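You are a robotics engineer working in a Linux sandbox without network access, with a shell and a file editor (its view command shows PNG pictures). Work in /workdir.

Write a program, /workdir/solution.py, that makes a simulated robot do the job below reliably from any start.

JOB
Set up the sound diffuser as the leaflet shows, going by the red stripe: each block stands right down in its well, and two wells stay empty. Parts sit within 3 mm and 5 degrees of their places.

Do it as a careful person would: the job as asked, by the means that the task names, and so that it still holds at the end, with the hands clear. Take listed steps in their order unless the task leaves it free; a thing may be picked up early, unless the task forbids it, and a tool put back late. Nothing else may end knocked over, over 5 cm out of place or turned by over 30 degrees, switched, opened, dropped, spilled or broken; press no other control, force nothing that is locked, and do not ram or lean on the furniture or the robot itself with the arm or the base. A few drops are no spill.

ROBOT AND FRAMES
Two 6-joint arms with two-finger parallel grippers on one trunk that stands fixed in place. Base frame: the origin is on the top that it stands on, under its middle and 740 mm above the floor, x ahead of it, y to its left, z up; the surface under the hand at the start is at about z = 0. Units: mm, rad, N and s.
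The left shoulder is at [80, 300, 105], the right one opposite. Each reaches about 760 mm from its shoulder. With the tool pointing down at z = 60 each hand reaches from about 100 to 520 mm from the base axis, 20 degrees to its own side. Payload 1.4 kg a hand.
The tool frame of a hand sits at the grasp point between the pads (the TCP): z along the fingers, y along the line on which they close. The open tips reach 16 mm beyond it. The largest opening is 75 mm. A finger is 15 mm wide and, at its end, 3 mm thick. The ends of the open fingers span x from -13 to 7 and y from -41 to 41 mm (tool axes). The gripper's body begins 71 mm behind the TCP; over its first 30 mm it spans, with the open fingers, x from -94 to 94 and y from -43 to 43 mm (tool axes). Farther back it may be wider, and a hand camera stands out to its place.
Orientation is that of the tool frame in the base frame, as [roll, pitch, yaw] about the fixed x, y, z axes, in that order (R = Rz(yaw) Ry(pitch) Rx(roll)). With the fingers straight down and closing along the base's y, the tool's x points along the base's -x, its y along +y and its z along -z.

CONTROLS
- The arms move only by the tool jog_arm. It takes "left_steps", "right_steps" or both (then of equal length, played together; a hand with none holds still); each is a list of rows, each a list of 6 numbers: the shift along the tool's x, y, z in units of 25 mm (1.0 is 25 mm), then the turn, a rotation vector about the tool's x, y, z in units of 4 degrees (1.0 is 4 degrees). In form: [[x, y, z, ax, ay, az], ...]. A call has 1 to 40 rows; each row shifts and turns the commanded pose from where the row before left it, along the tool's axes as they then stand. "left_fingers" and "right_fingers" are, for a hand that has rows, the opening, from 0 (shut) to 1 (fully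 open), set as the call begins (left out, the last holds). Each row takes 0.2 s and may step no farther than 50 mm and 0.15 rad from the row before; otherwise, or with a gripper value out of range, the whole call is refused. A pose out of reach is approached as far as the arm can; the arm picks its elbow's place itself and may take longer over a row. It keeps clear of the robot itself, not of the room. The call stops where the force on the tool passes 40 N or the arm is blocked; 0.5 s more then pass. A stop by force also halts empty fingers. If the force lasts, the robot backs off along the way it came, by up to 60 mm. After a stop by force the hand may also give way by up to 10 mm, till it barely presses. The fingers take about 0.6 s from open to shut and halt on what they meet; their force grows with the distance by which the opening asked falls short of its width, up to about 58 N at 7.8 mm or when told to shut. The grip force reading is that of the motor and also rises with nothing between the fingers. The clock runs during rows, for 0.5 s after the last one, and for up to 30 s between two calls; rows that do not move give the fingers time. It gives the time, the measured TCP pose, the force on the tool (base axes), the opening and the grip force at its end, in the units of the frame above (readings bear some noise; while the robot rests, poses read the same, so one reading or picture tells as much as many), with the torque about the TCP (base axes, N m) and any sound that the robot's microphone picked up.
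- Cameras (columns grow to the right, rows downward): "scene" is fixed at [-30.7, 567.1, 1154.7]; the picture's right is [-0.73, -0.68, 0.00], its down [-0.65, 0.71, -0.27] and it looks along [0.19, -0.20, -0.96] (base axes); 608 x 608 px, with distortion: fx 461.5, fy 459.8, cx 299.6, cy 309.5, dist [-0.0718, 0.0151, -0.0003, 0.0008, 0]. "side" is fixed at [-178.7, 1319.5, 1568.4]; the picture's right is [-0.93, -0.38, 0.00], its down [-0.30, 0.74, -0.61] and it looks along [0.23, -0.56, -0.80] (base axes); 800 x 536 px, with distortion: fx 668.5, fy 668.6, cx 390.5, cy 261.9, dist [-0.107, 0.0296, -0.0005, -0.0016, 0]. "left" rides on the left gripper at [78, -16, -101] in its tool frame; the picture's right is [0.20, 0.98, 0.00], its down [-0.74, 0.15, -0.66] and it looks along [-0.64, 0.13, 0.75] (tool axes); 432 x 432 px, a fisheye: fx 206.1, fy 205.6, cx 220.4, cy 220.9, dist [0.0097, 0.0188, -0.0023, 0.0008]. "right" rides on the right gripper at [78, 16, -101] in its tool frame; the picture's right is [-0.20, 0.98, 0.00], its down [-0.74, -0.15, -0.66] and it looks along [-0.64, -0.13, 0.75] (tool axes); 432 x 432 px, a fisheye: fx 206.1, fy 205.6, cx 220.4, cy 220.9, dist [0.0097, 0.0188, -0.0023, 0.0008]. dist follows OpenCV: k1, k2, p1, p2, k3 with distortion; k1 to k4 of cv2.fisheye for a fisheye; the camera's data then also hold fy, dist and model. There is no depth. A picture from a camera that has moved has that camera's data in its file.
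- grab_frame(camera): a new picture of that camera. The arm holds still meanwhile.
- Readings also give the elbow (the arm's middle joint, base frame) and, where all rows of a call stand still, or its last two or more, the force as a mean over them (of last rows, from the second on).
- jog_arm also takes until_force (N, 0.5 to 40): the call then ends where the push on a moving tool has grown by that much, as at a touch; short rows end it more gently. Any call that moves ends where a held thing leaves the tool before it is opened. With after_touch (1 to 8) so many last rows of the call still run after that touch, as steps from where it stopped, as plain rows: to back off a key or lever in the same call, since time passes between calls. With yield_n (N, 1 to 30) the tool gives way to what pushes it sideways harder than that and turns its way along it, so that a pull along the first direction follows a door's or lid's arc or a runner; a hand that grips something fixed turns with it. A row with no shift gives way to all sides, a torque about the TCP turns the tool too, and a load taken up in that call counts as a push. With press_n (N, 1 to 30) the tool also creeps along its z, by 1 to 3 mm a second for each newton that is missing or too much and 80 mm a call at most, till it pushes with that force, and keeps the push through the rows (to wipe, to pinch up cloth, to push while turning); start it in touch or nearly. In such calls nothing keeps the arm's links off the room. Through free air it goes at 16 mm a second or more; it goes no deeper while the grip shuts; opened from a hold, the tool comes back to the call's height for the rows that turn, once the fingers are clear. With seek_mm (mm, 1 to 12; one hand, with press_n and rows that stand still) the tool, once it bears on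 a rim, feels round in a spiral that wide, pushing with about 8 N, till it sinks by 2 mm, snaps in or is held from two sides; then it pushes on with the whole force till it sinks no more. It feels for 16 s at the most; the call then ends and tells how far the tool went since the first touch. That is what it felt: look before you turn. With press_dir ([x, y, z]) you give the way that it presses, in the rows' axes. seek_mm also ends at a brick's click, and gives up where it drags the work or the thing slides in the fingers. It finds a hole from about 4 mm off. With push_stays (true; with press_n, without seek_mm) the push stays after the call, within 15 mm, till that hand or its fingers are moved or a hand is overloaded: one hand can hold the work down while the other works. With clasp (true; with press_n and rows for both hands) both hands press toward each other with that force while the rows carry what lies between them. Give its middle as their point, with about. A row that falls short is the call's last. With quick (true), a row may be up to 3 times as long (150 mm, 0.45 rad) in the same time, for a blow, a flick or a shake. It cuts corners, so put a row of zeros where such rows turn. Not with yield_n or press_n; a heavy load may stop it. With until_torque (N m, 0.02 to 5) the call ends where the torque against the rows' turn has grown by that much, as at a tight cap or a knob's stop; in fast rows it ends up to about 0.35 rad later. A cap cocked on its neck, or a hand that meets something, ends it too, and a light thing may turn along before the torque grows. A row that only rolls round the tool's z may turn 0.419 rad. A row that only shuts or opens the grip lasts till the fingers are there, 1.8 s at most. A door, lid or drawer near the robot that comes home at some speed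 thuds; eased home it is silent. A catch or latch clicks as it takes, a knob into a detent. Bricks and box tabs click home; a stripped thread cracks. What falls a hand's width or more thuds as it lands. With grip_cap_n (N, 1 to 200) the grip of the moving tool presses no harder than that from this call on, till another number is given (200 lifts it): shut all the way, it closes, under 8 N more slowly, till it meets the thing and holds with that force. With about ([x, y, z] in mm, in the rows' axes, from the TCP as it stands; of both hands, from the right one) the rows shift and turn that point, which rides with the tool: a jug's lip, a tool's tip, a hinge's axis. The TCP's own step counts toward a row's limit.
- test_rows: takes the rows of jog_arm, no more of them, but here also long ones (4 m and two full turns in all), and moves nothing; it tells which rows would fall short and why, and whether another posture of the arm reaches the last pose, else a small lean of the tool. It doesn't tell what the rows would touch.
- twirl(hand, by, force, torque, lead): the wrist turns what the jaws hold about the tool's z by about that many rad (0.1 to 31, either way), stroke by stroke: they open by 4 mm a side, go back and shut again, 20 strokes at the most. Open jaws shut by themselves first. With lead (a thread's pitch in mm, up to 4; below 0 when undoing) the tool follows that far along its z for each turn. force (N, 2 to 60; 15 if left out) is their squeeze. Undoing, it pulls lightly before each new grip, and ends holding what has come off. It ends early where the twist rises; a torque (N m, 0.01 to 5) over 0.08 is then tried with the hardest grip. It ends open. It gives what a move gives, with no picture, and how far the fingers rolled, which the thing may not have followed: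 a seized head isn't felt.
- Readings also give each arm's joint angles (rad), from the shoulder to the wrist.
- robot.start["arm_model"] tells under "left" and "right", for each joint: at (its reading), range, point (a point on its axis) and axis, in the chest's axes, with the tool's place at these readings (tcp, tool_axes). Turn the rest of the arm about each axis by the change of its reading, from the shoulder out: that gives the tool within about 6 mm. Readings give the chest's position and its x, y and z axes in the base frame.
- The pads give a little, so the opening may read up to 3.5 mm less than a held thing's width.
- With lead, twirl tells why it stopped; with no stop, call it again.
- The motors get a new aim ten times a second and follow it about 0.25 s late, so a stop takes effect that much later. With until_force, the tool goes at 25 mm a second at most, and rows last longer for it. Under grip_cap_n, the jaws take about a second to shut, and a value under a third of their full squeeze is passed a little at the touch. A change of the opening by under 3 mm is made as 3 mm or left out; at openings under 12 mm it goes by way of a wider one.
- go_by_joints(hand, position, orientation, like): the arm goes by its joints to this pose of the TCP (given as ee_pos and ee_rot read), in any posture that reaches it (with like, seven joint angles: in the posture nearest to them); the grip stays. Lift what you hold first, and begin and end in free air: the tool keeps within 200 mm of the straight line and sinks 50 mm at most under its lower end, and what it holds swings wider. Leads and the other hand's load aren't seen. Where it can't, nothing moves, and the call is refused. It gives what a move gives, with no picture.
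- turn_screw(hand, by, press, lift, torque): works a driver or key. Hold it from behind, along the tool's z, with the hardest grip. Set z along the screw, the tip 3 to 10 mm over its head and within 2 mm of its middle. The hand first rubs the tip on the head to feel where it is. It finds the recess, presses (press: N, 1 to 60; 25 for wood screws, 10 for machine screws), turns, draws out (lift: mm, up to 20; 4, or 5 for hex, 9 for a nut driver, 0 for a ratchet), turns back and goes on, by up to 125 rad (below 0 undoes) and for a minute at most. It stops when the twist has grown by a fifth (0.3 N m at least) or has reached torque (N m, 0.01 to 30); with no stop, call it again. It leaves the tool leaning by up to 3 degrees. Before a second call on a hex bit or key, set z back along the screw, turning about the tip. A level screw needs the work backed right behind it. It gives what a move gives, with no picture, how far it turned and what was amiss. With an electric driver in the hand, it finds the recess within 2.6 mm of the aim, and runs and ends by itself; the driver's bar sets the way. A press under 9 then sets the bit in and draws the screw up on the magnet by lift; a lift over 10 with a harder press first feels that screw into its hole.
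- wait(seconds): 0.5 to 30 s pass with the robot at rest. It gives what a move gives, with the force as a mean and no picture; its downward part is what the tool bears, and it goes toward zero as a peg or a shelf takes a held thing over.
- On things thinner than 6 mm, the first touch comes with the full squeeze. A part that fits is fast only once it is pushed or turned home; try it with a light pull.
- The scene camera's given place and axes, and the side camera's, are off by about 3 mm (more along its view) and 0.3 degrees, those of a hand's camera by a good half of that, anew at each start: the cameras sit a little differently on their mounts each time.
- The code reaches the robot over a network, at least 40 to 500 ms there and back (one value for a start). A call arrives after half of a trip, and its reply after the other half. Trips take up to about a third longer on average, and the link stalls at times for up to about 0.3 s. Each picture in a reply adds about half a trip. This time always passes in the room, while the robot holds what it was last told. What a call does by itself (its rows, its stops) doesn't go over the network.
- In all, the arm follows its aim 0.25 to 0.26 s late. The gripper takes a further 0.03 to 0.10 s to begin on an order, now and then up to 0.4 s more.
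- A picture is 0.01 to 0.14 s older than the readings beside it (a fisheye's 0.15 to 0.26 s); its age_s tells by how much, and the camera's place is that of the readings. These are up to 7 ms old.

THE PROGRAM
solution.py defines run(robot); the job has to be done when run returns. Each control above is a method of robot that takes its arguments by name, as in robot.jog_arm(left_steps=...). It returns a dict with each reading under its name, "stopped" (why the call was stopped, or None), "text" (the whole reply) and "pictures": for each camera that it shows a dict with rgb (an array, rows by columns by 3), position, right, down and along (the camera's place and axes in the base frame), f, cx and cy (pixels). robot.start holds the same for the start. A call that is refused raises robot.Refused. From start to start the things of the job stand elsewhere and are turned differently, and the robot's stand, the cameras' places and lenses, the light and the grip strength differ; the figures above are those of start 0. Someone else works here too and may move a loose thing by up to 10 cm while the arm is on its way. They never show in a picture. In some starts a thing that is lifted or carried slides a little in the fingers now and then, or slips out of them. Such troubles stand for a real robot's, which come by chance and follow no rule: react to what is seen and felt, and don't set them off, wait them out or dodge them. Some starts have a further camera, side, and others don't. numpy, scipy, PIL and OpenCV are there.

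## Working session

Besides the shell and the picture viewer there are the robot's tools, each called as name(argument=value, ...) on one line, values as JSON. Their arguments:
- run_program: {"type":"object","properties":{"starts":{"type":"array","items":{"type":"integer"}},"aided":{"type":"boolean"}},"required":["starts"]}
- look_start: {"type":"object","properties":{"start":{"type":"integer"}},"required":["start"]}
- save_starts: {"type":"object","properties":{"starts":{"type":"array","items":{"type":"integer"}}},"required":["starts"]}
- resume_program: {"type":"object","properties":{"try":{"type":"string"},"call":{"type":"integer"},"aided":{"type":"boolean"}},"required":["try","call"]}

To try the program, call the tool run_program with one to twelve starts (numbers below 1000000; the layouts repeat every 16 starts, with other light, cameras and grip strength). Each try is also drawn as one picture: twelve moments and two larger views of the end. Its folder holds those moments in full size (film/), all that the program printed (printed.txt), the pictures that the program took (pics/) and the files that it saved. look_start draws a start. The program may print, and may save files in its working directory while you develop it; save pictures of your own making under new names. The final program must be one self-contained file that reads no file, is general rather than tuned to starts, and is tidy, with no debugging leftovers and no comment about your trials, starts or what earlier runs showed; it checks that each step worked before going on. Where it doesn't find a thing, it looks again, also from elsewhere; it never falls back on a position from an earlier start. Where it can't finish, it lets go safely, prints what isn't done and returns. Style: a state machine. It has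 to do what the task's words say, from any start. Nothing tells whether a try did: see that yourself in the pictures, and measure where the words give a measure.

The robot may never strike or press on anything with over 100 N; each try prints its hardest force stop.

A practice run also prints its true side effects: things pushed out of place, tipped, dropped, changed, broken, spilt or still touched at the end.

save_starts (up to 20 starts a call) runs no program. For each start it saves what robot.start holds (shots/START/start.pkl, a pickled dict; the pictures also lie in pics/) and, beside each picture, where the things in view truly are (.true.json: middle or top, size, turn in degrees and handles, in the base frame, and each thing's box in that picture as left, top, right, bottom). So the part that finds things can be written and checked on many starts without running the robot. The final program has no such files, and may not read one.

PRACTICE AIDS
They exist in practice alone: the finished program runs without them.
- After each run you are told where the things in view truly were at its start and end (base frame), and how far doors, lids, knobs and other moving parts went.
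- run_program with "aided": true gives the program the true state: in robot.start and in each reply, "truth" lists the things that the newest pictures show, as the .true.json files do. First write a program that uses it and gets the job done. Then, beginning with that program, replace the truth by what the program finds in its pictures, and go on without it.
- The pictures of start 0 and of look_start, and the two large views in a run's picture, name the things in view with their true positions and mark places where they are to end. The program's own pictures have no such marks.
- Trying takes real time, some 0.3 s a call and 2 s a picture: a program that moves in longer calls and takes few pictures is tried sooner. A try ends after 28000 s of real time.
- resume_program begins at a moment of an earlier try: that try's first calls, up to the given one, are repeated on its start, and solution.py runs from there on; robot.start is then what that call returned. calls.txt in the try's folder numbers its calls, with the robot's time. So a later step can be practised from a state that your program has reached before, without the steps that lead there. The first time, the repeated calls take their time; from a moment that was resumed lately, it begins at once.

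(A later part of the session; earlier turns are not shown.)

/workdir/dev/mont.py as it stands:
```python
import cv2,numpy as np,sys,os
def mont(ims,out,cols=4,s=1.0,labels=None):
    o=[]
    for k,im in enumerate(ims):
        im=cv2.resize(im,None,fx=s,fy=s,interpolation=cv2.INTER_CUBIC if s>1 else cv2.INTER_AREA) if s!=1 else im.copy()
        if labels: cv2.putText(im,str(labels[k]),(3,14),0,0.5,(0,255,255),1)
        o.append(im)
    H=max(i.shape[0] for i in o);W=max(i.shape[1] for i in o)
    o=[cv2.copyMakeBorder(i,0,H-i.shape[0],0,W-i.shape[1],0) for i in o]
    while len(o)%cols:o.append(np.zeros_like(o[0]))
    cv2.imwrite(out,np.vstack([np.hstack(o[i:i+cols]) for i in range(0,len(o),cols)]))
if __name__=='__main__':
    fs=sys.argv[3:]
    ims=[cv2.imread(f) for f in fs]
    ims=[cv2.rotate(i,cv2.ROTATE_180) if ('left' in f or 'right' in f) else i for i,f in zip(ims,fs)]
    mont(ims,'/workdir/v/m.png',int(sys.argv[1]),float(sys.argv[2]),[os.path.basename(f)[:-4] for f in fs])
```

```bash
cd /workdir && cat src/p2_find.py src/p3_kin.py
```

```text
# ---------------------------------------------------------------- finding things

MAP_CELL = 3.0
MAP_X, MAP_Y = np.meshgrid(*(np.arange(*span, MAP_CELL) for span in WORK_AREA), indexing="ij")


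def find_rectangles(view, z, layers, yaws, least, apart):
    """Level poses at height z where a pattern of rectangles fits, the best first.

    layers lists (picture of chances, [(x, half x, half y, weight), ...]).
    """
    pixels = view.project(np.stack([MAP_X, MAP_Y, np.full_like(MAP_X, z)], -1))
    maps = [sample(image.astype(np.float32), pixels) for image, _ in layers]
    size = max(np.hypot(abs(x) + a, b) for _, pattern in layers for x, a, b, _ in pattern)
    ticks = np.arange(-int(size / MAP_CELL), int(size / MAP_CELL) + 1) * MAP_CELL
    offsets = np.add.outer(ticks, 1j * ticks)
    scores = np.zeros((len(yaws),) + MAP_X.shape, np.float32)
    for score, yaw in zip(scores, yaws):
        local = offsets * np.exp(-1j * yaw)
        for plan, (_, pattern) in zip(maps, layers):
            kernel = np.zeros(local.shape, np.float32)
            for x, half_x, half_y, weight in pattern:
                inside = (np.abs(local.real - x) <= half_x) & (np.abs(local.imag) <= half_y)
                kernel += weight * inside / inside.sum()
            score += cv2.filter2D(plan, -1, kernel, borderType=cv2.BORDER_CONSTANT)
    best, found = scores.max(0), []
    while best.max() > least and len(found) < 14:
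        at = np.unravel_index(best.argmax(), best.shape)
        found.append(level_pose(MAP_X[at], MAP_Y[at], z, yaws[scores[:, at[0], at[1]].argmax()]))
        best[np.hypot(MAP_X - MAP_X[at], MAP_Y - MAP_Y[at]) < apart] = -1
    return found


def find_frame(view, seated, others):
    """The frame, by its red stripe and its grid. seated lists its blocks in its own axes."""
    stripe = [(STRIPE_X, *STRIPE_HALF, 1.0)]
    layers = [(view.chance_of("red"), stripe),
              (view.chance_of("slate") - view.chance_of("table"), [(0, *FRAME_HALF, 0.8)])]
    best, best_count = None, 60
    for guess in find_rectangles(view, PLATE_Z, layers, np.arange(0, 360, 3) * DEG, 0.25, 15)[:5]:
        frame = make_frame(shifted(guess, (0, 0, -PLATE_Z)))
        filled = Body("frame", frame.pose, frame.parts + [b.boxes()[0] for b in seated])
        fit = Fit(view, [(filled, spread(6, 0.01, 0.01, 2))], others,
                  reaches=(20 if view.fisheye else 8, 3, 3), search=500)
        if fit.share(filled) > 0.45 and fit.count(filled) > best_count:
            best, best_count = frame.at(filled.pose), fit.count(filled)
    return best


def find_trays(view, others):
    x, y = TRAY_HALF
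    layers = [(view.chance_of("wood") - view.chance_of("slate"), [(0, x, y, 1.0)]),
              (view.chance_of("table"), [(0, x, y, -2.5), (0, x + 15, y + 15, 2.0)])]
    trays = []
    for guess in find_rectangles(view, TRAY_RIM_Z, layers, np.arange(0, 180, 3) * DEG, 0.3, 200):
        tray = make_tray(shifted(guess, (0, 0, -TRAY_RIM_Z)))
        fit = Fit(view, [(tray, spread(8, 0.01, 0.01, 2))], others, reaches=(12, 3, 3), search=500)
        if fit.share(tray) > 0.4 and fit.count(tray) > 100:
            trays.append(tray)
    return trays


def support_height(point, bodies):
    """The height of the tray or table under a point."""
    over = [body for body in bodies if body.kind == "tray"
            and body.distance(np.r_[point[:2], 2.0]) < 0]
    return TRAY_FLOOR_Z if over else 0.0


def colour_evidence(view, block, others):
    """How well the block's colour fills its outline and stops there, and how much of it shows."""
    corners = view.project(block.corners())
    border = 0.25 * np.ptp(corners, axis=0)
    low = np.clip(corners.min(0) - border, -100, 900)
    high = np.clip(corners.max(0) + border, -100, 900)
    pixels = np.stack(np.meshgrid(*(np.linspace(a, b, 44) for a, b in zip(low, high))), -1)
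    eye, rays, usable = view.pose[:3, 3], view.rays(pixels), view.shows(pixels)
    own, behind = Scene([block]), Scene(others)
    (face, depth), (other_face, other_depth) = own.cast(eye, rays), behind.cast(eye, rays)
    covered = own.owner[face] == 0
    seen = covered & (depth < other_depth) & usable
    if seen.sum() < 10:
        return 0.0, 0.0
    column, row = np.rint(np.clip(pixels, 0, np.array(view.usable.shape[::-1]) - 1)).astype(int).T
    chances = view.chances[row.T, column.T]
    top, side = np.moveaxis(chances[:, :, MATERIALS.index(block.kind)], -1, 0)
    backdrop = np.take_along_axis(chances.sum(3), behind.material[other_face][..., None], 2)[..., 0]
    fill = np.where(own.normal[face, 2] > 0.6, top + 0.6 * side, side + 0.7 * top)[seen].mean()
    around = ndimage.binary_dilation(covered, iterations=6) & usable
    around &= ~ndimage.binary_dilation(covered, iterations=2)
    spill = np.maximum(top + side - backdrop, 0)[around].sum()
    return float(fill - spill / max(1, around.sum())), seen.sum() / covered.sum()


def overlap(block, others):
    skin = apply(block.pose, np.vstack([block.skin(), np.zeros(3)]))
    return max([0.0] + [-body.distance(skin).min() for body in others
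                        if body.kind != "tray" and norm(body.centre - block.centre) < 450])


LYING = pose(axes=turn((0, np.pi / 2, 0)))


def block_guesses(view, kind, known, lying):
    top, side = np.moveaxis(view.chances[:, :, MATERIALS.index(kind)], -1, 0)
    scene = Scene([body for body in known if body.kind in (kind, "leaflet")])
    taken = (scene.owner[scene.render(view, 2)] >= 0).astype(np.uint8)
    tops = (top + 0.25 * side) * (cv2.resize(taken, top.shape[::-1]) == 0)
    length, height = (LENGTH[kind], SIDE) if lying else (SIDE, LENGTH[kind])
    pattern = [(0, length / 2, SIDE / 2, 1.4), (0, length / 2 + 9, SIDE / 2 + 9, -1.0)]
    yaws = np.arange(0, 180 if lying else 90, 15) * DEG
    for face in find_rectangles(view, height + 3, [(tops, pattern)], yaws, 0.25, 25):
        centre = face[:3, 3] + (0, 0, support_height(face[:3, 3], known) - 3 - height / 2)
        yield make_block(kind, pose(centre, face[:3, :3]) @ (LYING if lying else np.eye(4)))


def match_block(view, block, others, doubt):
    """Fits a block to the view; returns how far that can be trusted, zero if it isn't there."""
    fit = Fit(view, [(block, doubt)], others, reaches=(16 if view.fisheye else 6.5, 3, 2),
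              search=400)
    colour, showing = colour_evidence(view, block, others)
    trust = colour + fit.share(block) * min(1.0, fit.count(block) / 15)
    return trust if min(colour, showing + 0.1, fit.share(block)) > 0.35 and trust > 1.1 else 0.0


def find_blocks(view, known, kinds, lying=False):
    """Blocks of these kinds beside the known things, on the table or a tray."""
    guesses = [guess for kind in kinds for guess in block_guesses(view, kind, known, lying)
               if overlap(guess, known) < 12]
    likely, found = [], []
    for guess in guesses:
        if overlap(guess, likely) < 6 and colour_evidence(view, guess, known)[0] > 0.3:
            likely.append(guess)
    for block in guesses:
        others = known + [other for other in likely
                          if other is not block and overlap(block, [other]) == 0]
        if colour_evidence(view, block, others)[0] > 0.15:
            block.trust = match_block(view, block, others, spread(3.5, 1.5, 0.3, 12))
    for block in sorted(guesses, key=lambda guess: -guess.trust):
        if block.trust and overlap(block, known + found) < 6:
            found.append(block)
    return found


# ---------------------------------------------------------------- reading the leaflet

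PANEL_CORNERS = np.array([(1, 1), (1, -1), (-1, -1), (-1, 1)], np.float32)


def quadrilateral(points):
    """The corners, clockwise in the picture, of an outline that has four straight sides."""
    hull = cv2.convexHull(points.astype(np.float32))
    rough = cv2.approxPolyDP(hull, 0.04 * cv2.arcLength(hull, True), True)[:, 0]
    if len(rough) != 4:
        return None
    lines, on_side = [], np.zeros(len(points), bool)
    for a, b in zip(rough, np.roll(rough, -1, 0)):
        local = (points - a) @ (1, 1j) / ((b - a) @ (1, 1j))
        near = (np.abs(local.imag) < 0.08) & (np.abs(local.real - 0.5) < 0.4)
        if near.sum() < 8:
            return None
        dx, dy, x, y = cv2.fitLine(points[near].astype(np.float32), cv2.DIST_HUBER, 0, 0.01,
                                   0.01)[:, 0]
        lines.append(np.array([dy, -dx, dx * y - dy * x], float))
        on_side |= np.abs(points @ lines[-1][:2] + lines[-1][2]) < 2
    corners = np.cross(np.roll(lines, 1, 0), lines)
    return (corners[:, :2] / corners[:, 2:]).astype(np.float32) if on_side.mean() > 0.8 else None


def dark_panels(view):
    """Poses in which the leaflet's view from above could be a dark patch of this picture."""
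    grey = cv2.GaussianBlur(view.rgb.min(2), (0, 0), 0.6)
    paper = cv2.morphologyEx(grey, cv2.MORPH_CLOSE, np.ones((61, 61), np.uint8))
    lens = np.diag([view.focal[0], view.focal[0], 1.0])
    model = np.column_stack([PANEL_CORNERS * PANEL_HALF, np.zeros(4)])
    for level in (0.6, 0.72):
        dark = ndimage.binary_fill_holes(grey < level * paper).astype(np.uint8)
        dark = cv2.morphologyEx(dark, cv2.MORPH_OPEN, np.ones((7, 7), np.uint8))
        for outline in cv2.findContours(dark * view.usable, cv2.RETR_LIST,
                                        cv2.CHAIN_APPROX_NONE)[0]:
            if not 700 < cv2.contourArea(outline) < 30000:
                continue
            rays = view.rays(outline[:, 0])
            axes = Rotation.align_vectors([rays.mean(0), view.pose[:3, 0]], [(0, 0, 1), (1, 0, 0)],
                                          weights=[1000, 1])[0].as_matrix()
            local = rays @ axes
            corners = quadrilateral(view.focal[0] * local[:, :2] / np.maximum(local[:, 2:], 0.1))
            for shift in range(0 if corners is None else 4):
                _, turns, places, misfits = cv2.solvePnPGeneric(
                    model, np.roll(corners, shift, 0), lens, None, flags=cv2.SOLVEPNP_IPPE)
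                for vector, place, misfit in zip(turns, places, misfits):
                    if misfit < 1.0:
                        yield pose(view.pose[:3, 3], axes) @ pose(place[:, 0], turn(vector[:, 0]))


def panel_patch(view, panel, x, y, half_x, half_y):
    """The colours in a patch of the leaflet's view from above, given in the frame's measures."""
    patch = np.array(list(itertools.product(x + half_x * np.linspace(-1, 1, 5),
                                            y + half_y * np.linspace(-1, 1, 5), [0.0])))
    pixels = view.project(apply(panel, patch * PANEL_HALF[1] / FRAME_HALF[1]))
    return np.where(view.shows(pixels)[:, None], sample(view.rgb, pixels), np.nan)


def printed_kind(colour):
    """Which block a printed colour (as a share of the paper's) stands for; None for no block."""
    red, green, blue = colour
    if red < 0.8 * green:
        return "teal"
    if blue > 0.55:
        return "white"
    if red > 0.5 and red > 1.6 * blue:
        return "orange"
    return "brown" if red > 1.17 * blue else None


def read_leaflet(view):
    """The plan {well: kind} and the leaflet, if the picture shows all of the view from above."""
    wells = list(itertools.product(range(ROWS), range(COLS)))
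    for panel in dark_panels(view):
        leaflet = make_leaflet(panel)
        if abs(panel[2, 1]) > 0.1 or panel[2, 2] < 0.1 or abs(leaflet.corners()[:, 2].min()) > 25:
            continue
        paper = np.median(panel_patch(view, panel, 0, -FRAME_HALF[1] - 16, 70, 4), 0) + 1
        red, green, blue = np.median(panel_patch(view, panel, STRIPE_X, 0, 2, 70), 0) / paper
        cells = np.array([panel_patch(view, panel, *well_pose(well, 0)[:2, 3], 8, 8)
                          for well in wells]) / paper
        if red > 1.35 * max(green, blue) and cells.std(1).mean(1).max() < 0.07:
            plan = {well: printed_kind(colour) for well, colour in zip(wells, np.median(cells, 1))}
            plan = {well: kind for well, kind in plan.items() if kind}
            if len(plan) == len(wells) - EMPTY_WELLS:
                return plan, leaflet
    return None, None

# ---------------------------------------------------------------- the arm's geometry

class Kinematics:
    """Forward and inverse kinematics of one arm, from the robot's own arm model."""

    JOINTS = [0, 1, 3, 4, 5, 6]

    def __init__(self, start, hand):
        model = start["arm_model"][hand]
        chest = np.array(start["chest position"], float)
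        self.at, self.limits, self.points, self.axes = (
            np.array(model[key], float)[self.JOINTS] for key in ("at", "range", "point", "axis"))
        self.points += chest
        self.axes /= norm(self.axes)[:, None]
        tool_axes = Rotation.from_matrix(np.array(model["tool_axes"], float).T).as_matrix()
        self.tool = pose(model["tcp"] + chest, tool_axes)
        self.base = self.points[0] * (1, 1, 0)
        cross = self.points[5] + self.axes[5] * ((self.points[4] - self.points[5]) @ self.axes[5])
        self.cross = apply(inverse(self.tool), cross)
        self.heading = np.arctan2(*(cross - self.base)[1::-1])
        plane = np.array([np.cos(self.heading), np.sin(self.heading), 1j])
        self.shoulder = (self.points[1] - self.base) @ plane
        self.links = np.diff(np.vstack([self.points[1:4], cross]), axis=0) @ plane
        self.pitch = np.angle(self.axes[4] @ plane)
        self.skews = np.array([np.cross(np.eye(3), axis) for axis in self.axes])

    def frames(self, joints):
        """How each link has moved from the model's posture (..., 6, 4, 4)."""
        angles = (np.asarray(joints) - self.at)[..., None, None]
        axes = (np.eye(3) + np.sin(angles) * self.skews
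                + (1 - np.cos(angles)) * (self.skews @ self.skews))
        out = np.zeros(axes.shape[:-2] + (4, 4))
        out[..., :3, :3], out[..., 3, 3] = axes, 1
        out[..., :3, 3] = self.points - (axes @ self.points[..., None])[..., 0]
        for k in range(1, 6):
            out[..., k, :, :] = out[..., k - 1, :, :] @ out[..., k, :, :]
        return out

    def forward(self, joints):
        return self.frames(joints)[..., 5, :, :] @ self.tool

    def inverse(self, T):
        """Joint angles for tool poses (..., 4, 4), elbow up; NaN where the arm is too short."""
        axes = T[..., :3, :3] @ self.tool[:3, :3].T
        cross = T[..., :3, :3] @ self.cross + T[..., :3, 3] - self.base
        heading = np.arctan2(cross[..., 1], cross[..., 0])
        cos, sin = np.cos(heading), np.sin(heading)
        plane, normal = np.stack([cos, sin, 1j + 0 * cos], -1), np.stack([-sin, cos, 0 * cos], -1)
        roll_axis, mark = axes @ self.axes[5], axes @ self.axes[4]
        yaw_axis = np.cross(normal, roll_axis)
        pitch = wrap(self.pitch - np.angle((yaw_axis * plane).sum(-1)))
        reach = (cross * plane).sum(-1) - self.links[2] * np.exp(-1j * pitch) - self.shoulder
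        upper, fore = np.abs(self.links[:2])
        with np.errstate(invalid="ignore"):
            lift = np.arccos((upper ** 2 + np.abs(reach) ** 2 - fore ** 2)
                             / (2 * upper * np.abs(reach)))
            elbow = upper * np.exp(1j * (np.angle(reach) + lift))
            first = -np.angle(elbow / self.links[0])
            second = -np.angle((reach - elbow) / self.links[1])
        return self.at + np.stack([
            wrap(heading - self.heading) * np.sign(self.axes[0, 2]),
            first, second - first, pitch - second,
            np.arcsin(self.axes[3] @ self.axes[5])
            - np.arcsin(np.clip((normal * roll_axis).sum(-1), -1, 1)),
            np.arctan2((np.cross(yaw_axis, mark) * roll_axis).sum(-1), (yaw_axis * mark).sum(-1)),
        ], -1)

    def outline(self, joints):
        """Balls (middle, radius) that cover the arm."""
        frames = self.frames(joints)
        knots = [self.base] + [apply(frames[k], self.points[k]) for k in (1, 2, 3, 4)]
        knots += list(apply(frames[5] @ self.tool, [(-44, 0, -150), (-44, 0, -80), (-10, 0, -10),
                                                    (0, 0, -100), (82, -16, -105)]))
        radii = [55, 50, 65, 45, 50, 50, 75, 50, 20, 22]
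        balls = np.column_stack([knots, radii])
        return np.vstack([np.linspace(a, b, 10) for a, b in zip(balls, balls[1:])])

    def slack(self, joints):
        """How far the nearest joint is from its end."""
        room = np.minimum(joints - self.limits[:, 0], self.limits[:, 1] - joints).min(-1)
        return np.nan_to_num(room, nan=-1.0)


def tool_axes(heading, lean):
    """Fingers down, closing across the heading, their tips swung towards it by lean."""
    return turn((0, 0, heading)) @ turn((0, -lean, 0)) @ np.diag([-1.0, 1.0, -1.0])
```

```bash
cd /workdir && cat src/p4_arm.py src/p5_plan.py src/p6_world.py
```

```text
class Calibration:
    """What lies between the arm's readings and the truth.

    errors holds the offsets of the six joints, of the tool's place in the starting posture and
    of the hand camera on its mount.
    """

    PRIOR = np.r_[np.array([1.5, 1.5, 1.5, 3.5, 3.5, 3.5]) * DEG, 8, 8, 5, 2, 2, 2, [0.25 * DEG] * 3]
    PLAY = spread(1.0, 0.7, 0.3, 0.35)

    def __init__(self, kin, camera):
        self.kin, self.mount = kin, inverse(kin.tool) @ camera
        self.forget()

    def forget(self):
        self.errors, self.covariance = np.zeros(15), np.diag(self.PRIOR ** 2)
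        self.sightings = []

    def _shift(self, errors):
        return errors[6:9] + (self.kin.tool - self.kin.forward(self.kin.at + errors[:6]))[:3, 3]

    def tool(self, joints, errors=None):
        """True tool poses for joint readings."""
        errors = self.errors if errors is None else errors
        return pose(self._shift(errors)) @ self.kin.forward(joints + errors[:6])

    def joints(self, tool):
        """Joint readings for true tool poses."""
        return self.kin.inverse(pose(-self._shift(self.errors)) @ tool) - self.errors[:6]

    def camera(self, joints, errors=None):
        errors = self.errors if errors is None else errors
        return self.tool(joints, errors) @ nudged(self.mount, errors[9:])

    def _jacobian(self, joints):
        here = self.camera(joints)
        return np.column_stack([twist_between(here, self.camera(joints, self.errors + step))
                                for step in np.diag(self.PRIOR / 100)]) / (self.PRIOR / 100)

    def doubt(self, joints):
        """Covariance of the camera's pose."""
        J = self._jacobian(joints)
        return J @ self.covariance @ J.T + self.PLAY

    def learn(self, joints, camera):
        """Takes in where the camera truly was; returns the worst misfit so far, in deviations."""
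        self.sightings.append((joints, camera))
        weight = np.diag(self.PLAY) ** -0.5
        for _ in range(3):
            J = np.vstack([weight[:, None] * self._jacobian(q) for q, _ in self.sightings])
            misfit = np.concatenate([weight * twist_between(self.camera(q), seen)
                                     for q, seen in self.sightings])
            self.covariance = np.linalg.inv(J.T @ J + np.diag(self.PRIOR ** -2))
            self.errors = self.errors + self.covariance @ (J.T @ misfit
                                                           - self.errors / self.PRIOR ** 2)
        return np.abs(misfit).max()


class Arm:
    """Moves one arm along paths of joint readings, making up for the joints' friction."""

    FULL_OPENING = 75.0
    FRICTION = np.array([7, 7, 10, 8, 8, 8]) / 1000
    SHAKE = np.array([10, 6, 6, 14, 14, 14]) / 1000
    SETTLING = (2, -1.8, 1.6, -1.4, 1.2, -1, 0.8, -0.6, 0.3, 0, 0)

    def __init__(self, robot, hand):
        self.robot, self.hand = robot, hand
        self.kin = Kinematics(robot.start, hand)
        self.calibration = Calibration(self.kin, View(robot.start["pictures"][hand]).pose)
        self._read(robot.start)
        self.aim = self.kin.tool

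    def _read(self, reply):
        axes = Rotation.from_euler("xyz", reply[self.hand + "_ee_rot"]).as_matrix()
        self.joints = self.kin.inverse(pose(reply[self.hand + "_ee_pos"], axes))
        self.opening = reply[self.hand + "_width"]
        self.reply = reply

    @property
    def tool(self):
        return self.calibration.tool(self.joints)

    def _play(self, aims):
        """Sends one row for each set of joint angles; False if the arm didn't get through."""
        for first in range(0, len(aims), 40):
            rows = []
            for aim in self.kin.forward(aims[first:first + 40]):
                step, self.aim = inverse(self.aim) @ aim, aim
                rows.append(np.r_[step[:3, 3] / 25, turn_of(step[:3, :3]) / (4 * DEG)].tolist())
            reply = self.robot.jog_arm(**{self.hand + "_steps": rows})
            self._read(reply)
            if reply["stopped"] or any("out of reach" in key for key in reply):
                self.aim = self.kin.forward(self.joints)
                return False
        return True

    def _paced(self, leg, pace):
        """Joint angles along a leg, row by row, starting and ending gently."""
        poses = self.kin.forward(leg)
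        steps = np.array([twist_between(a, b) for a, b in zip(poses, poses[1:])])
        length = np.maximum(norm(steps[:, :3]), 280 * norm(steps[:, 3:]))
        length = np.r_[0, np.cumsum(length + 1e-6)]
        rows = int(np.pi / 2 * length[-1] / pace) + 1
        marks = length[-1] * np.sin(np.arange(1, rows + 1) / rows * np.pi / 2) ** 2
        return np.column_stack([np.interp(marks, length, angles) for angles in leg.T])

    def follow(self, legs, pace, shake=0.0):
        """Goes along the legs at up to pace mm a row; False if the arm was stopped.

        A slight shake of the joints frees them of their friction. It always fades out at the
        end, and with shake it lasts all the way.
        """
        path = np.vstack([self._paced(leg, pace) for leg in legs])
        if shake:
            lead = np.outer(shake * (-1.0) ** np.arange(len(path), 0, -1), self.SHAKE)
        else:
            lead = self.FRICTION * np.clip(1000 * np.diff(path, 1, 0, [self.joints]), -1, 1)
        return self._play(np.vstack([path + lead, path[-1] + np.outer(self.SETTLING, self.SHAKE)]))

    def trim(self):
        """Brings the aim in line with where the arm has settled in free air."""
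        self.aim = nudged(self.aim, 0.6 * twist_between(self.aim, self.kin.forward(self.joints)))

    def fingers(self, opening):
        share = float(np.clip(opening / self.FULL_OPENING, 0, 1))
        self._read(self.robot.jog_arm(**{self.hand + "_steps": [[0.0] * 6] * 3,
                                         self.hand + "_fingers": share}))

    def look(self):
        """A view of the hand camera at its calibrated pose."""
        view = View(self.robot.grab_frame(camera=self.hand)["pictures"][self.hand])
        self.joints = self.kin.inverse(view.pose @ inverse(self.calibration.mount))
        view.pose = self.calibration.camera(self.joints)
        view.mask_gripper(self.tool, self.opening)
        return view


# ---------------------------------------------------------------- planning

CAMERA_CASE = pose((80, -16, -104), turn((-0.6, -0.49, 1.3)))
PICK_OPENING, RELEASE_OPENING = 48.0, 46.0
HOVER = 42.0
TRAVEL_GAP, LEAST_GAP = 15.0, 2.0

# Ways to hold a block by its end: the fingers' lean, and the grasp point's depth and setback.
GRASPS = np.array(list(itertools.product(np.arange(-12, 90, 4) * DEG, (3, 9, 15), (0, 7))))
GRASP_MERIT = 0.1 * (GRASPS[:, 1] - GRASPS[:, 2]) - 12 * np.square(GRASPS[:, 0] - 10 * DEG)
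QUARTER_TURNS = np.array([pose(axes=turn((0, 0, k * np.pi / 2))) for k in range(4)])
SYMMETRIES = np.vstack([QUARTER_TURNS, pose(axes=turn((np.pi, 0, 0))) @ QUARTER_TURNS])


def grasp_poses(kind):
    """The tool's pose in a block, for each grasp."""
    return np.array([pose((-setback, 0, LENGTH[kind] / 2 - depth), tool_axes(0, lean))
                     for lean, depth, setback in GRASPS])


def hand_cloud(opening):
    """Points on the fingers, the gripper's body and the camera (tool frame)."""
    parts = [box_skin((-94, -43, -101), (8, 43, -71), 11),
             box_skin((-80, -36, -200), (-8, 36, -110), 24),
             apply(CAMERA_CASE, box_skin((-17, -14, -12), (17, 14, 12), 9))]
    for z in np.arange(16, -71, -7):
        back = np.interp(z, (-58, 16), (-92, -4))
        thickness = np.interp(z, (-54, -36, 16), (24, 21, 3))
        section = box_skin((back, opening / 2, z), (7, opening / 2 + thickness, z), 11)
        parts += [section, section * (1, -1, 1)]
    return np.vstack(parts)


def clearance(tools, cloud, bodies, enough=25.0):
    """For each tool pose, the gap between a cloud that it carries and the table or any body."""
    points = cloud @ tools[:, :3, :3].transpose(0, 2, 1) + tools[:, None, :3, 3]
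    gaps = np.minimum(points[..., 2], enough)
    low, high = points.min(1), points.max(1)
    for body in bodies:
        corners = body.corners()
        start, end = corners.min(0) - enough, corners.max(0) + enough
        for k in np.flatnonzero(((high > start) & (low < end)).all(1)):
            near = ((points[k] > start) & (points[k] < end)).all(1)
            gaps[k, near] = np.minimum(gaps[k, near], body.distance(points[k, near]))
    return gaps.min(1)


def raised(tools, heights):
    return tools + np.multiply.outer(heights, pose((0, 0, 1)) - np.eye(4))


class Planner:
    """Finds grasps and clear paths for an arm."""

    JOINT_MARGIN = 0.04

    def __init__(self, calibration):
        self.calibration, self.kin = calibration, calibration.kin

    def possible(self, joints):
        """Whether the joints are in their ranges and the hand camera is clear of the arm."""
        frames = self.kin.frames(np.nan_to_num(joints))
        camera, shoulder, elbow = (
            frames[..., link, :3, :3] @ point + frames[..., link, :3, 3] for link, point in
            ((5, apply(self.kin.tool, self.calibration.mount[:3, 3])),
             (1, self.kin.points[1]), (1, self.kin.points[2])))
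        clear = self.kin.slack(joints) > self.JOINT_MARGIN
        for end, least in ((self.kin.base, 82.0), (elbow, 58.0)):
            link, offset = end - shoulder, camera - shoulder
            share = np.clip((offset * link).sum(-1) / (link * link).sum(-1), 0, 1)
            clear &= norm(offset - share[..., None] * link) > least
        return clear & (joints[..., 2] < 2.65)

    def bearing(self, point):
        return np.arctan2(*(point - self.kin.base)[1::-1])

    def eased(self, tool, pivot=(0, 0, 0)):
        """Joints for a pose, leant outwards about the pivot as far as need be; None if in vain."""
        point = apply(tool, pivot)
        axis = turn((0, 0, self.bearing(point))) @ (0, -1, 0)
        leans = np.tile(np.eye(4), (46, 1, 1))
        leans[:, :3, :3] = turn(np.outer(np.arange(46) * 1.5 * DEG, axis))
        joints = self.calibration.joints(pose(point) @ leans @ pose(-point) @ tool)
        possible = np.flatnonzero(self.possible(joints))
        return joints[possible[0]] if len(possible) else None

    def column(self, joints, pivot, top):
        """Joints that take the pivot straight up to the height top, or as far as it goes."""
        tool, path = self.calibration.tool(joints), [joints]
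        rise = max(0.0, top - apply(tool, pivot)[2])
        for height in np.linspace(0, rise, int(np.ceil(rise / 10)) + 1)[1:]:
            joints = self.eased(raised(tool, height), pivot)
            if joints is None:
                break
            path.append(joints)

    def line(self, joints, goal):
        """Joints that take the tool straight to a pose; None if the arm can't follow."""
        start = self.calibration.tool(joints)
        twist = twist_between(start, goal)
        shares = np.linspace(0, 1, int(norm(twist[:3]) / 8) + 2)
        path = self.calibration.joints(np.array([nudged(start, s * twist) for s in shares]))
        return path if (self.kin.slack(path[1:]) > 0.005).all() else None

    def route(self, start, goal, cloud, pivot, bodies):
        """Legs up, across and down between two postures, as low as is safe; None if none is."""
        best, best_gap = None, 4.0
        for top in np.arange(40, 290, 15):
            up, down = self.column(start, pivot, top), self.column(goal, pivot, top)[::-1]
            across = np.linspace(up[-1], down[0], int(norm(up[-1] - down[0]) / 0.04) + 2)
            if not self.possible(across[2:-1]).all():
                continue
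            gap = clearance(self.calibration.tool(across), cloud, bodies).min()
            if gap > best_gap:
                best, best_gap = [leg for leg in (up, across, down) if len(leg) > 1], gap
            if gap >= TRAVEL_GAP:
                break
        return best

    def rate(self, tools, bodies, opening, rise):
        """How well the hand fits at each pose and can rise straight from it; -inf if it can't."""
        flat = tools.reshape(-1, 4, 4)
        joints = self.calibration.joints(flat)
        possible = self.possible(joints)
        for height in (rise / 2, rise):
            possible &= self.possible(self.calibration.joints(raised(flat, height)))
        gaps = clearance(flat[possible], hand_cloud(opening), bodies, 12.0) - LEAST_GAP
        comfort = 10 * np.minimum(self.kin.slack(joints), 0.2) - np.abs(joints[:, 5])
        merit = np.full(len(flat), -np.inf)
        merit[possible] = np.where(gaps > 0, 8 * np.sqrt(np.abs(gaps)) + comfort[possible], -np.inf)
        return merit.reshape(tools.shape[:-2])

    def rate_grasps(self, block, bodies, opening, rise):
        """For each grasp, its merit from the best side of the block, and the tool's pose there."""
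        tools = (block.pose @ SYMMETRIES)[:, None] @ grasp_poses(block.kind)
        merit = self.rate(tools, bodies, opening, rise)
        fits = np.isfinite(merit)
        eyes = (raised(tools[fits], HOVER) @ CAMERA_CASE)[:, :3, 3]
        sight = np.linspace(eyes, tools[fits][:, :3, 3], 14)[:-2]
        hidden = np.min([body.distance(sight).min(0) for body in bodies], 0) < 4
        merit[fits] -= 5 * hidden
        return merit.max(0) + GRASP_MERIT, tools[merit.argmax(0), np.arange(len(GRASPS))]


# ---------------------------------------------------------------- what stands where

class World:
    """The things on the table, as far as they have been seen."""

    def __init__(self):
        self.frame = self.leaflet = self.plan = None
        self.trays, self.loose, self.seated = [], [], []

    def block_in(self, well):
        kind = self.plan[well]
        return make_block(kind, self.frame.pose @ well_pose(well, FLOOR_Z + LENGTH[kind] / 2))

    def bodies(self, but=None):
        things = [self.frame, self.leaflet] + self.trays + self.loose
        return ([thing for thing in things if thing is not None and thing is not but]
                + [self.block_in(well) for well in self.seated if well != but])

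    def open_wells(self, kind):
        return [well for well in self.plan if self.plan[well] == kind and well not in self.seated]

    def missing(self):
        """The kinds of which fewer blocks are known than are still needed."""
        return [kind for kind in ORDER
                if sum(block.kind == kind for block in self.loose) < len(self.open_wells(kind))]

    def brim(self, well):
        """The height of the tallest thing round a well."""
        return max([RIM_Z] + [FLOOR_Z + LENGTH[self.plan[other]] for other in self.seated
                              if 0 < norm(np.subtract(other, well)) < 1.5])

    def confirm(self, view, blocks):
        """Refits those of these blocks that the view shows, and forgets those that are gone."""
        for block in blocks:
            others = self.bodies(but=block)
            colour, showing = colour_evidence(view, block, others)
            if showing < 0.5:
                continue
            seen = block.at(block.pose)
            trust = match_block(view, seen, others, spread(3, 0.6, 0.3, 4))
            if trust and view.fisheye:
                block.pose, block.trust = seen.pose, trust + 1
            elif not trust and colour < 0.6:
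                self.loose.remove(block)

    def review(self, view):
        """Brings trays and loose blocks up to date with a view."""
        def near(body):
            return not view.fisheye or norm(body.centre - view.pose[:3, 3]) < 380

        for tray in find_trays(view, self.loose + [self.frame]):
            self.trays = [old for old in self.trays if norm(old.centre - tray.centre) > 150] + [tray]
        self.confirm(view, list(filter(near, self.loose)))
        for block in filter(near, find_blocks(view, self.bodies(), ORDER)):
            block.trust += view.fisheye
            self.loose.append(block)
        self.loose.sort(key=lambda block: -block.trust)
        self.loose = [block for kind in ORDER for block in
                      [b for b in self.loose if b.kind == kind][:len(self.open_wells(kind))]]

    def find_frame(self, view, others):
        blocks = [block.at(inverse(self.frame.pose) @ block.pose)
                  for block in map(self.block_in, self.seated)]
        frame = find_frame(view, blocks, others)
        self.frame = frame or self.frame
        return frame is not None

    def match_frame(self, view, others, doubt, reach=14):
        """Moves the view's camera till the frame and its blocks fit; False if they don't."""
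        blocks = [(self.block_in(well), spread(0.5, 0.3, 0.3, 1)) for well in self.seated]
        others = others + self.trays + self.loose
        fit = Fit(view, [(self.frame, None)] + blocks, others, camera=doubt,
                  reaches=(reach, 5, 3), search=3000 if reach > 20 else 600)
        return fit.share(self.frame) > 0.5 and fit.count(self.frame) > 60

    def track_frame(self, view, others):
        """The frame's pose, tilt and all, as this view has it; None if it isn't about its place."""
        camera = view.pose
        found = self.match_frame(view, others, spread(2.5, 1.5, 0.4, 0.7))
        seen, view.pose = camera @ inverse(view.pose) @ self.frame.pose, camera
        change = twist_between(self.frame.pose, seen)
        if not found or norm(change[:3]) > 12 or norm(change[3:]) > 3 * DEG:
            return None
        self.frame.pose = level_pose(*seen[:2, 3], 0, yaw_of(seen))
        return seen
```

```bash
cd /workdir && cat src/p7_job.py dev/lib.py dev/t8.py; ls runs
```

```text
# ---------------------------------------------------------------- the job

class Stuck(Exception):
    """The job can't go on."""


# Where the hand looks at the frame from to calibrate: ahead, left, height, heading and lean.
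CALIBRATION_POSES = [(0, 0, 170, 0, 5), (0, -170, 190, 50, 0), (110, 0, 170, 0, 0),
                     (0, 0, 165, -80, -25), (20, 0, 255, 10, 28), (-40, 50, 205, 18, 25),
                     (0, 30, 165, 95, -25), (-50, 200, 190, -45, 0)]
SEARCH_SPOTS = [(radius, bearing * DEG) for radius in (230, 400) for bearing in range(-75, 101, 25)]
ABOVE_RIM = RIM_Z + 4 - FLOOR_Z


class Job:
    """The state machine. Each state does one step, checks it and returns the next state."""

    def __init__(self, robot):
        self.robot = robot
        self.arm = Arm(robot, "left")
        self.calibration = self.arm.calibration
        self.planner = Planner(self.calibration)
        self.world = World()
        self.tries = collections.Counter()
        self.readings = []
        self.scene = self.block = self.well = self.grasp = self.held = None
        self.goal = self.target = None

    def run(self):
        state = self.withdraw
        while state:
            state = state()

    # -- moving and looking

    def attempt(self, what, limit):
        self.tries[what] += 1
        if self.tries[what] > limit:
            raise Stuck("could not " + what)

    def travel(self, joints, high=False):
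        """Goes over everything known to a posture; with high, over any block that could be there."""
        if joints is None:
            return False
        cloud, pivot, bodies = hand_cloud(self.arm.opening), np.zeros(3), self.world.bodies()
        if self.held:
            cloud = np.vstack([cloud, apply(self.held.pose, self.held.skin())])
            pivot = foot_of(self.held)
        if high:
            bodies.append(Body("unknown", pose(), [slab(0, 0, 2000, 2000, 0, 125, "table")]))
        legs = self.planner.route(self.arm.joints, joints, cloud, pivot, bodies)
        if legs is None or not self.arm.follow(legs, 36):
            return False
        self.arm.trim()
        return True

    def slide(self, goal, pace=12):
        """Goes straight to a pose; returns by how much it fell short."""
        leg = self.planner.line(self.arm.joints, goal)
        if leg is not None:
            self.arm.follow([leg], pace, shake=1.2)
        return norm((goal - self.arm.tool)[:3, 3])

    def lookout(self, radius, bearing):
        z = 200 if self.held is None else 145 + LENGTH[self.held.kind]
        place = self.arm.kin.base + turn((0, 0, bearing)) @ (np.clip(radius + 50, 200, 470), 0, z)
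        return self.planner.eased(pose(place, tool_axes(bearing, 10 * DEG)))

    def spot_of(self, point):
        return norm((point - self.arm.kin.base)[:2]), self.planner.bearing(point)

    def look(self):
        view = self.arm.look()
        view.measure_light(self.world.bodies())
        return view

    def overview(self):
        """The scene camera's view, put together from pictures with the arm swung to either side."""
        whole, side = None, np.sign(self.planner.bearing(self.arm.tool[:3, 3]) + 0.1)
        for bearing in (15 + 60 * side, 15 - 60 * side):
            self.travel(self.lookout(150, bearing * DEG), high=True)
            view = View(self.robot.grab_frame(camera="scene")["pictures"]["scene"])
            view.mask_balls(self.arm.kin.outline(self.arm.joints))
            whole = whole or view
            fresh = view.usable > whole.usable
            whole.rgb[fresh], whole.usable[fresh] = view.rgb[fresh], 1
        whole.measure_light(self.world.bodies())
        self.scene = whole
        return whole

    def views_of(self, spots):
        for spot in spots:
            if self.travel(self.lookout(*spot), high=True):
                yield self.look()

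    def views_round(self, point):
        """Ever wider views in search of something that was last seen at a point."""
        yield self.look()
        yield from self.views_of([self.spot_of(point)])
        yield self.overview()
        bearing = self.planner.bearing(point)
        yield from self.views_of(sorted(SEARCH_SPOTS, key=lambda spot: abs(spot[1] - bearing)))

    def load(self):
        return [self.held.at(self.arm.tool @ self.held.pose)] if self.held else []

    def holding(self):
        return SIDE - 6 < self.arm.opening < SIDE + 3

    # -- states: getting ready

    def withdraw(self):
        self.arm.follow([np.linspace(self.arm.joints, self.lookout(150, 0), 20)], 36)
        return self.find_frame

    def find_frame(self):
        world = self.world
        self.attempt("find the frame", 4)
        if world.frame:
            views = self.views_round(world.frame.centre)
        else:
            views = itertools.chain([self.overview()], self.views_of(SEARCH_SPOTS))
        for view in views:
            if world.find_frame(view, self.load()):
                return self.carry if self.held else self.choose if world.plan else self.calibrate
        return self.find_frame

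    def calibrate(self):
        self.attempt("calibrate the arm on the frame", 3)
        world, calibration = self.world, self.calibration
        facing = level_pose(*world.frame.centre, self.planner.bearing(world.frame.centre))
        misfit = 0
        for *place, heading, lean in CALIBRATION_POSES:
            tool = facing @ pose(place, tool_axes(heading * DEG, lean * DEG))
            if self.travel(self.planner.eased(tool), high=True):
                view = self.look()
                if world.match_frame(view, [], calibration.doubt(self.arm.joints),
                                     24 if calibration.sightings else 45):
                    misfit = calibration.learn(self.arm.joints, view.pose)
                    self.readings.append(read_leaflet(view))
        if len(calibration.sightings) >= 6 and misfit < 4:
            return self.read_plan
        calibration.forget()
        world.frame = None
        return self.find_frame

    def read_plan(self):
        """Takes the plan once two pictures of the leaflet agree on it."""
        def more_readings():
            for bearing, lean in itertools.product(range(-5, 60, 9), (25, 12)):
                place = self.arm.kin.base + turn((0, 0, bearing * DEG)) @ (210, 0, 190)
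                tool = pose(place, tool_axes(bearing * DEG, lean * DEG))
                if self.travel(self.planner.eased(tool), high=True):
                    yield read_leaflet(self.look())

        plans = []
        for plan, leaflet in itertools.chain(self.readings, more_readings()):
            if plan and plan in plans:
                self.world.plan, self.world.leaflet = plan, leaflet
                self.world.review(self.scene)
                return self.survey
            plans.append(plan)
        raise Stuck("could not read the leaflet")

    def survey(self):
        """Looks till every block that is still needed has been found and seen from close by."""
        self.attempt("find all the blocks", 6)
        world = self.world
        views = self.views_round(self.arm.tool[:3, 3])
        while True:
            doubtful = sorted(world.loose, key=lambda block: -block.centre[1])
            for view in self.views_of(self.spot_of(block.centre) for block in doubtful
                                      if block.trust < 2 and block in world.loose):
                world.review(view)
            if not world.missing():
                return self.choose
            view = next(views, None)
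            if view is None:
                raise Stuck("could not find every " + " and ".join(world.missing()) + " block")
            world.review(view)

    # -- states: one block

    def choose(self):
        """Picks the next block of the leaflet's current step, its well and the grasp."""
        world, planner = self.world, self.planner
        kind = next((kind for kind in ORDER if world.open_wells(kind)), None)
        if kind is None:
            return self.finish
        if world.missing():
            return self.survey
        self.attempt("get a " + kind + " block", 10)
        blocks, wells = [b for b in world.loose if b.kind == kind], world.open_wells(kind)
        picks = [planner.rate_grasps(b, world.bodies(but=b), PICK_OPENING, HOVER) for b in blocks]
        places = [planner.rate_grasps(world.block_in(well), world.bodies(), RELEASE_OPENING,
                                      world.brim(well) + 10 - FLOOR_Z) for well in wells]
        merit = np.array([[pick + place for place, _ in places] for pick, _ in picks])
        pairs = zip(*linear_sum_assignment(np.maximum(merit.max(2), -1000), maximize=True))
        b, w = max(pairs, key=lambda pair: merit[pair].max())
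        if not np.isfinite(merit[b, w]).any():
            raise Stuck("no grasp")
        self.block, self.well = blocks[b], wells[w]
        self.grasp = inverse(self.block.pose) @ picks[b][1][merit[b, w].argmax()]
        return self.approach

    def approach(self):
        world, block = self.world, self.block
        planned = block.pose @ self.grasp
        self.arm.fingers(PICK_OPENING)
        if not self.travel(self.calibration.joints(raised(planned, HOVER))):
            return self.choose
        world.confirm(self.look(), [b for b in world.loose if norm(b.centre - block.centre) < 130])
        if world.missing():
            return self.survey
        change = twist_between(planned, block.pose @ self.grasp)
        return self.take if norm(change[:3]) < 7 and norm(change[3:]) < 6 * DEG else self.choose

    def take(self):
        goal = self.block.pose @ self.grasp
        self.slide(raised(goal, HOVER - 5))
        if self.slide(goal) < 4:
            self.arm.fingers(0)
            if self.holding():
                self.world.loose.remove(self.block)
                sides = inverse(self.arm.tool) @ self.block.pose @ SYMMETRIES
                self.held = self.block.at(max(sides, key=lambda T: T[1, 1] - T[2, 2]))
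                return self.carry
            self.arm.fingers(PICK_OPENING)
        self.slide(raised(goal, HOVER))
        return self.choose

    def carry(self):
        self.attempt("bring the block to its well", 5)
        world, well = self.world, self.well
        tools = world.block_in(well).pose @ QUARTER_TURNS @ inverse(self.held.pose)
        merit = self.planner.rate(tools, world.bodies(), RELEASE_OPENING, ABOVE_RIM)
        if not np.isfinite(merit).any():
            raise Stuck("no place")
        self.target = tools[merit.argmax()]
        self.goal = inverse(world.frame.pose) @ self.target @ self.held.pose
        above = raised(self.target, world.brim(well) + 12 - FLOOR_Z)
        arrived = self.travel(self.planner.eased(above, foot_of(self.held)))
        return self.dropped if not self.holding() else self.align if arrived else self.carry

    def see_load(self):
        """How far the held block's foot is from its place in the well; None if the frame has gone."""
        view = self.look()
        tool, (load,) = self.arm.tool, self.load()
        axes = np.kron(np.eye(2), tool[:3, :3])
        doubt = axes @ np.diag(np.square([3, 1.5, 2, 1 * DEG, 3 * DEG, 1.5 * DEG])) @ axes.T
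        Fit(view, [(load, doubt)], self.world.bodies(), reaches=(14, 3, 2), search=600)
        self.held.pose = inverse(tool) @ load.pose
        frame = self.world.track_frame(view, [load])
        if frame is None:
            return None
        self.target = frame @ self.goal @ inverse(self.held.pose)
        return foot_of(load) - foot_of(load.at(frame @ self.goal))

    def align(self):
        """Steers the block down between its neighbours till it hangs just over its well."""
        self.attempt("line the block up with its well", 20)
        off = self.see_load()
        if off is None:
            return self.find_frame
        close = norm(off[:2]) < 0.8 + 0.25 * self.tries["line the block up with its well"]
        if close and off[2] < ABOVE_RIM + 4:
            return self.insert
        self.slide(raised(self.target, off[2] if norm(off[:2]) > 3 else ABOVE_RIM))
        return self.align if self.holding() else self.dropped

    def insert(self):
        self.attempt("get the block into its well", 6)
        self.slide(raised(self.target, -1.5), pace=5)
        if not self.holding():
            return self.dropped
        off = self.see_load()
        if off is not None and norm(off) < 6:
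            return self.release
        self.slide(raised(self.target, ABOVE_RIM + 4))
        return self.align

    def release(self):
        self.arm.fingers(RELEASE_OPENING)
        self.held = None
        self.world.seated.append(self.well)
        self.slide(raised(self.target, 30), pace=16)
        self.world.track_frame(self.look(), [])
        self.tries.clear()
        return self.choose

    def dropped(self):
        self.held = None
        self.arm.fingers(PICK_OPENING)
        return self.survey

    def finish(self):
        self.travel(self.lookout(200, 60 * DEG))


def run(robot):
    Job(robot).run()
import glob,sys,pickle,time,json,os
os.environ.setdefault('OMP_NUM_THREADS','1');os.environ.setdefault('OPENBLAS_NUM_THREADS','1')
sys.path.insert(0,'/workdir/dev')
for _f in sorted(glob.glob('/workdir/src/p*.py')): exec(compile(open(_f).read(),_f,'exec'))
from mont import mont
np.set_printoptions(suppress=True,precision=2,linewidth=170)
def logpics(run,cam='left'):
    D=pickle.load(open(f'/workdir/runs/{run}/log.pkl','rb'))
    return [(e['d']['pictures'][cam],e) for e in D['log'] if e['kind']=='pic' and e['cam']==cam],D
def rd(d,h='left'): return pose(d[h+'_ee_pos'],Rotation.from_euler('xyz',d[h+'_ee_rot']).as_matrix())
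def draw(view,bodies=(),fit=None,s=2,crop=None):
    im=view.rgb[...,::-1].astype(np.uint8).copy();im[view.usable==0]=(im[view.usable==0]*[1,.6,.6]).astype(np.uint8)
    im=cv2.resize(im,None,fx=s,fy=s,interpolation=cv2.INTER_CUBIC)
    def P(p): return tuple(int(v) for v in np.rint(((np.clip(p,-2000,2000)+.5)*s-.5)*16))
    if bodies:
        e=Edges(view,bodies,reach=1,learn=False,spacing=2.5)
        for p in e.pixel: cv2.circle(im,P(p),10,(255,0,255),-1,cv2.LINE_AA,4)
    if fit:
        e=fit.edges
        for p,g in zip(e.pixel,fit.good): cv2.circle(im,P(p),14,(0,255,0) if g else (0,0,255),-1,cv2.LINE_AA,4)
    if crop is not None: im=im[int(crop[1]*s):int(crop[3]*s),int(crop[0]*s):int(crop[2]*s)]
    return im[::-1,::-1].copy() if view.fisheye else im
KIND={'short block':'white','medium block':'orange','long block':'teal','extra long block':'brown'}
def truth_bodies(things,fill=True):
    fr=None;bl=[]
    for t in things:
        if 'frame' in t['name']: fr=make_frame(level_pose(*t['centre'][:2],0,(t['yaw']+90)*DEG))
        elif t['name'] in KIND: bl.append(make_block(KIND[t['name']],level_pose(*t['centre'][:2],sum(t['foot_top_z'])/2,t['yaw']*DEG)))
    if fill and len(bl)==15:
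        def ex(a,b,k): return make_block('brown',level_pose(*(a.centre+(a.centre-b.centre)*k)[:2],65,0))
        bl+=[ex(bl[13],bl[14],1),ex(bl[12],bl[11],1),ex(bl[12],bl[11],2)]
    return fr,bl
def shot(i,cam='scene'):
    d=pickle.load(open(f'/workdir/shots/{i}/start.pkl','rb'))
    if cam not in d['pictures']: return None,None,None,d
    return (View(d['pictures'][cam]),*truth_bodies(json.load(open(f'/workdir/shots/{i}/pics/000_scene.true.json'))['things']),d)
def load(run):
    d=sorted(glob.glob(f'/workdir/runs/{run}*'))[-1]
    D=pickle.load(open(d+'/log.pkl','rb'))
    for n,k,e in D['log']:
        for p in e['pictures'].values(): p['rgb']=cv2.imdecode(p['rgb'],1)
    return D
exec(open('/workdir/dev/lib.py').read())
for i in range(int(sys.argv[1]),int(sys.argv[2])):
    v,fr,bl,st=shot(i);t=time.time()
    for h in('left','right'):
        K=Kinematics(st,h);v.mask_balls(K.outline(K.at))
    v.measure_light([])
    f=find_frame(v,[],[]);tr=find_trays(v,[f or fr]);found=find_blocks(v,[f or fr]+tr,ORDER)
    sh=(f.centre-fr.centre) if f else 0
    miss=[f'{b.kind[0]}{b.centre[1]:.0f}' for b in bl if not any(o.kind==b.kind and norm(o.centre-b.centre-sh)<12 for o in found)]
    fp=[f'{o.kind[0]}({o.centre[0]:.0f},{o.centre[1]:.0f}){o.trust:.1f}' for o in found if not any(o.kind==b.kind and norm(o.centre-b.centre-sh)<12 for b in bl)]
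    print(i,sh,len(tr),'miss',miss,'false',fp,round(time.time()-t,1))
002_start1
003_start0
004_start10
005_start4
008_start0
009_start4
010_start4
011_start4
012_start0
012_start1
012_start10
012_start2
```

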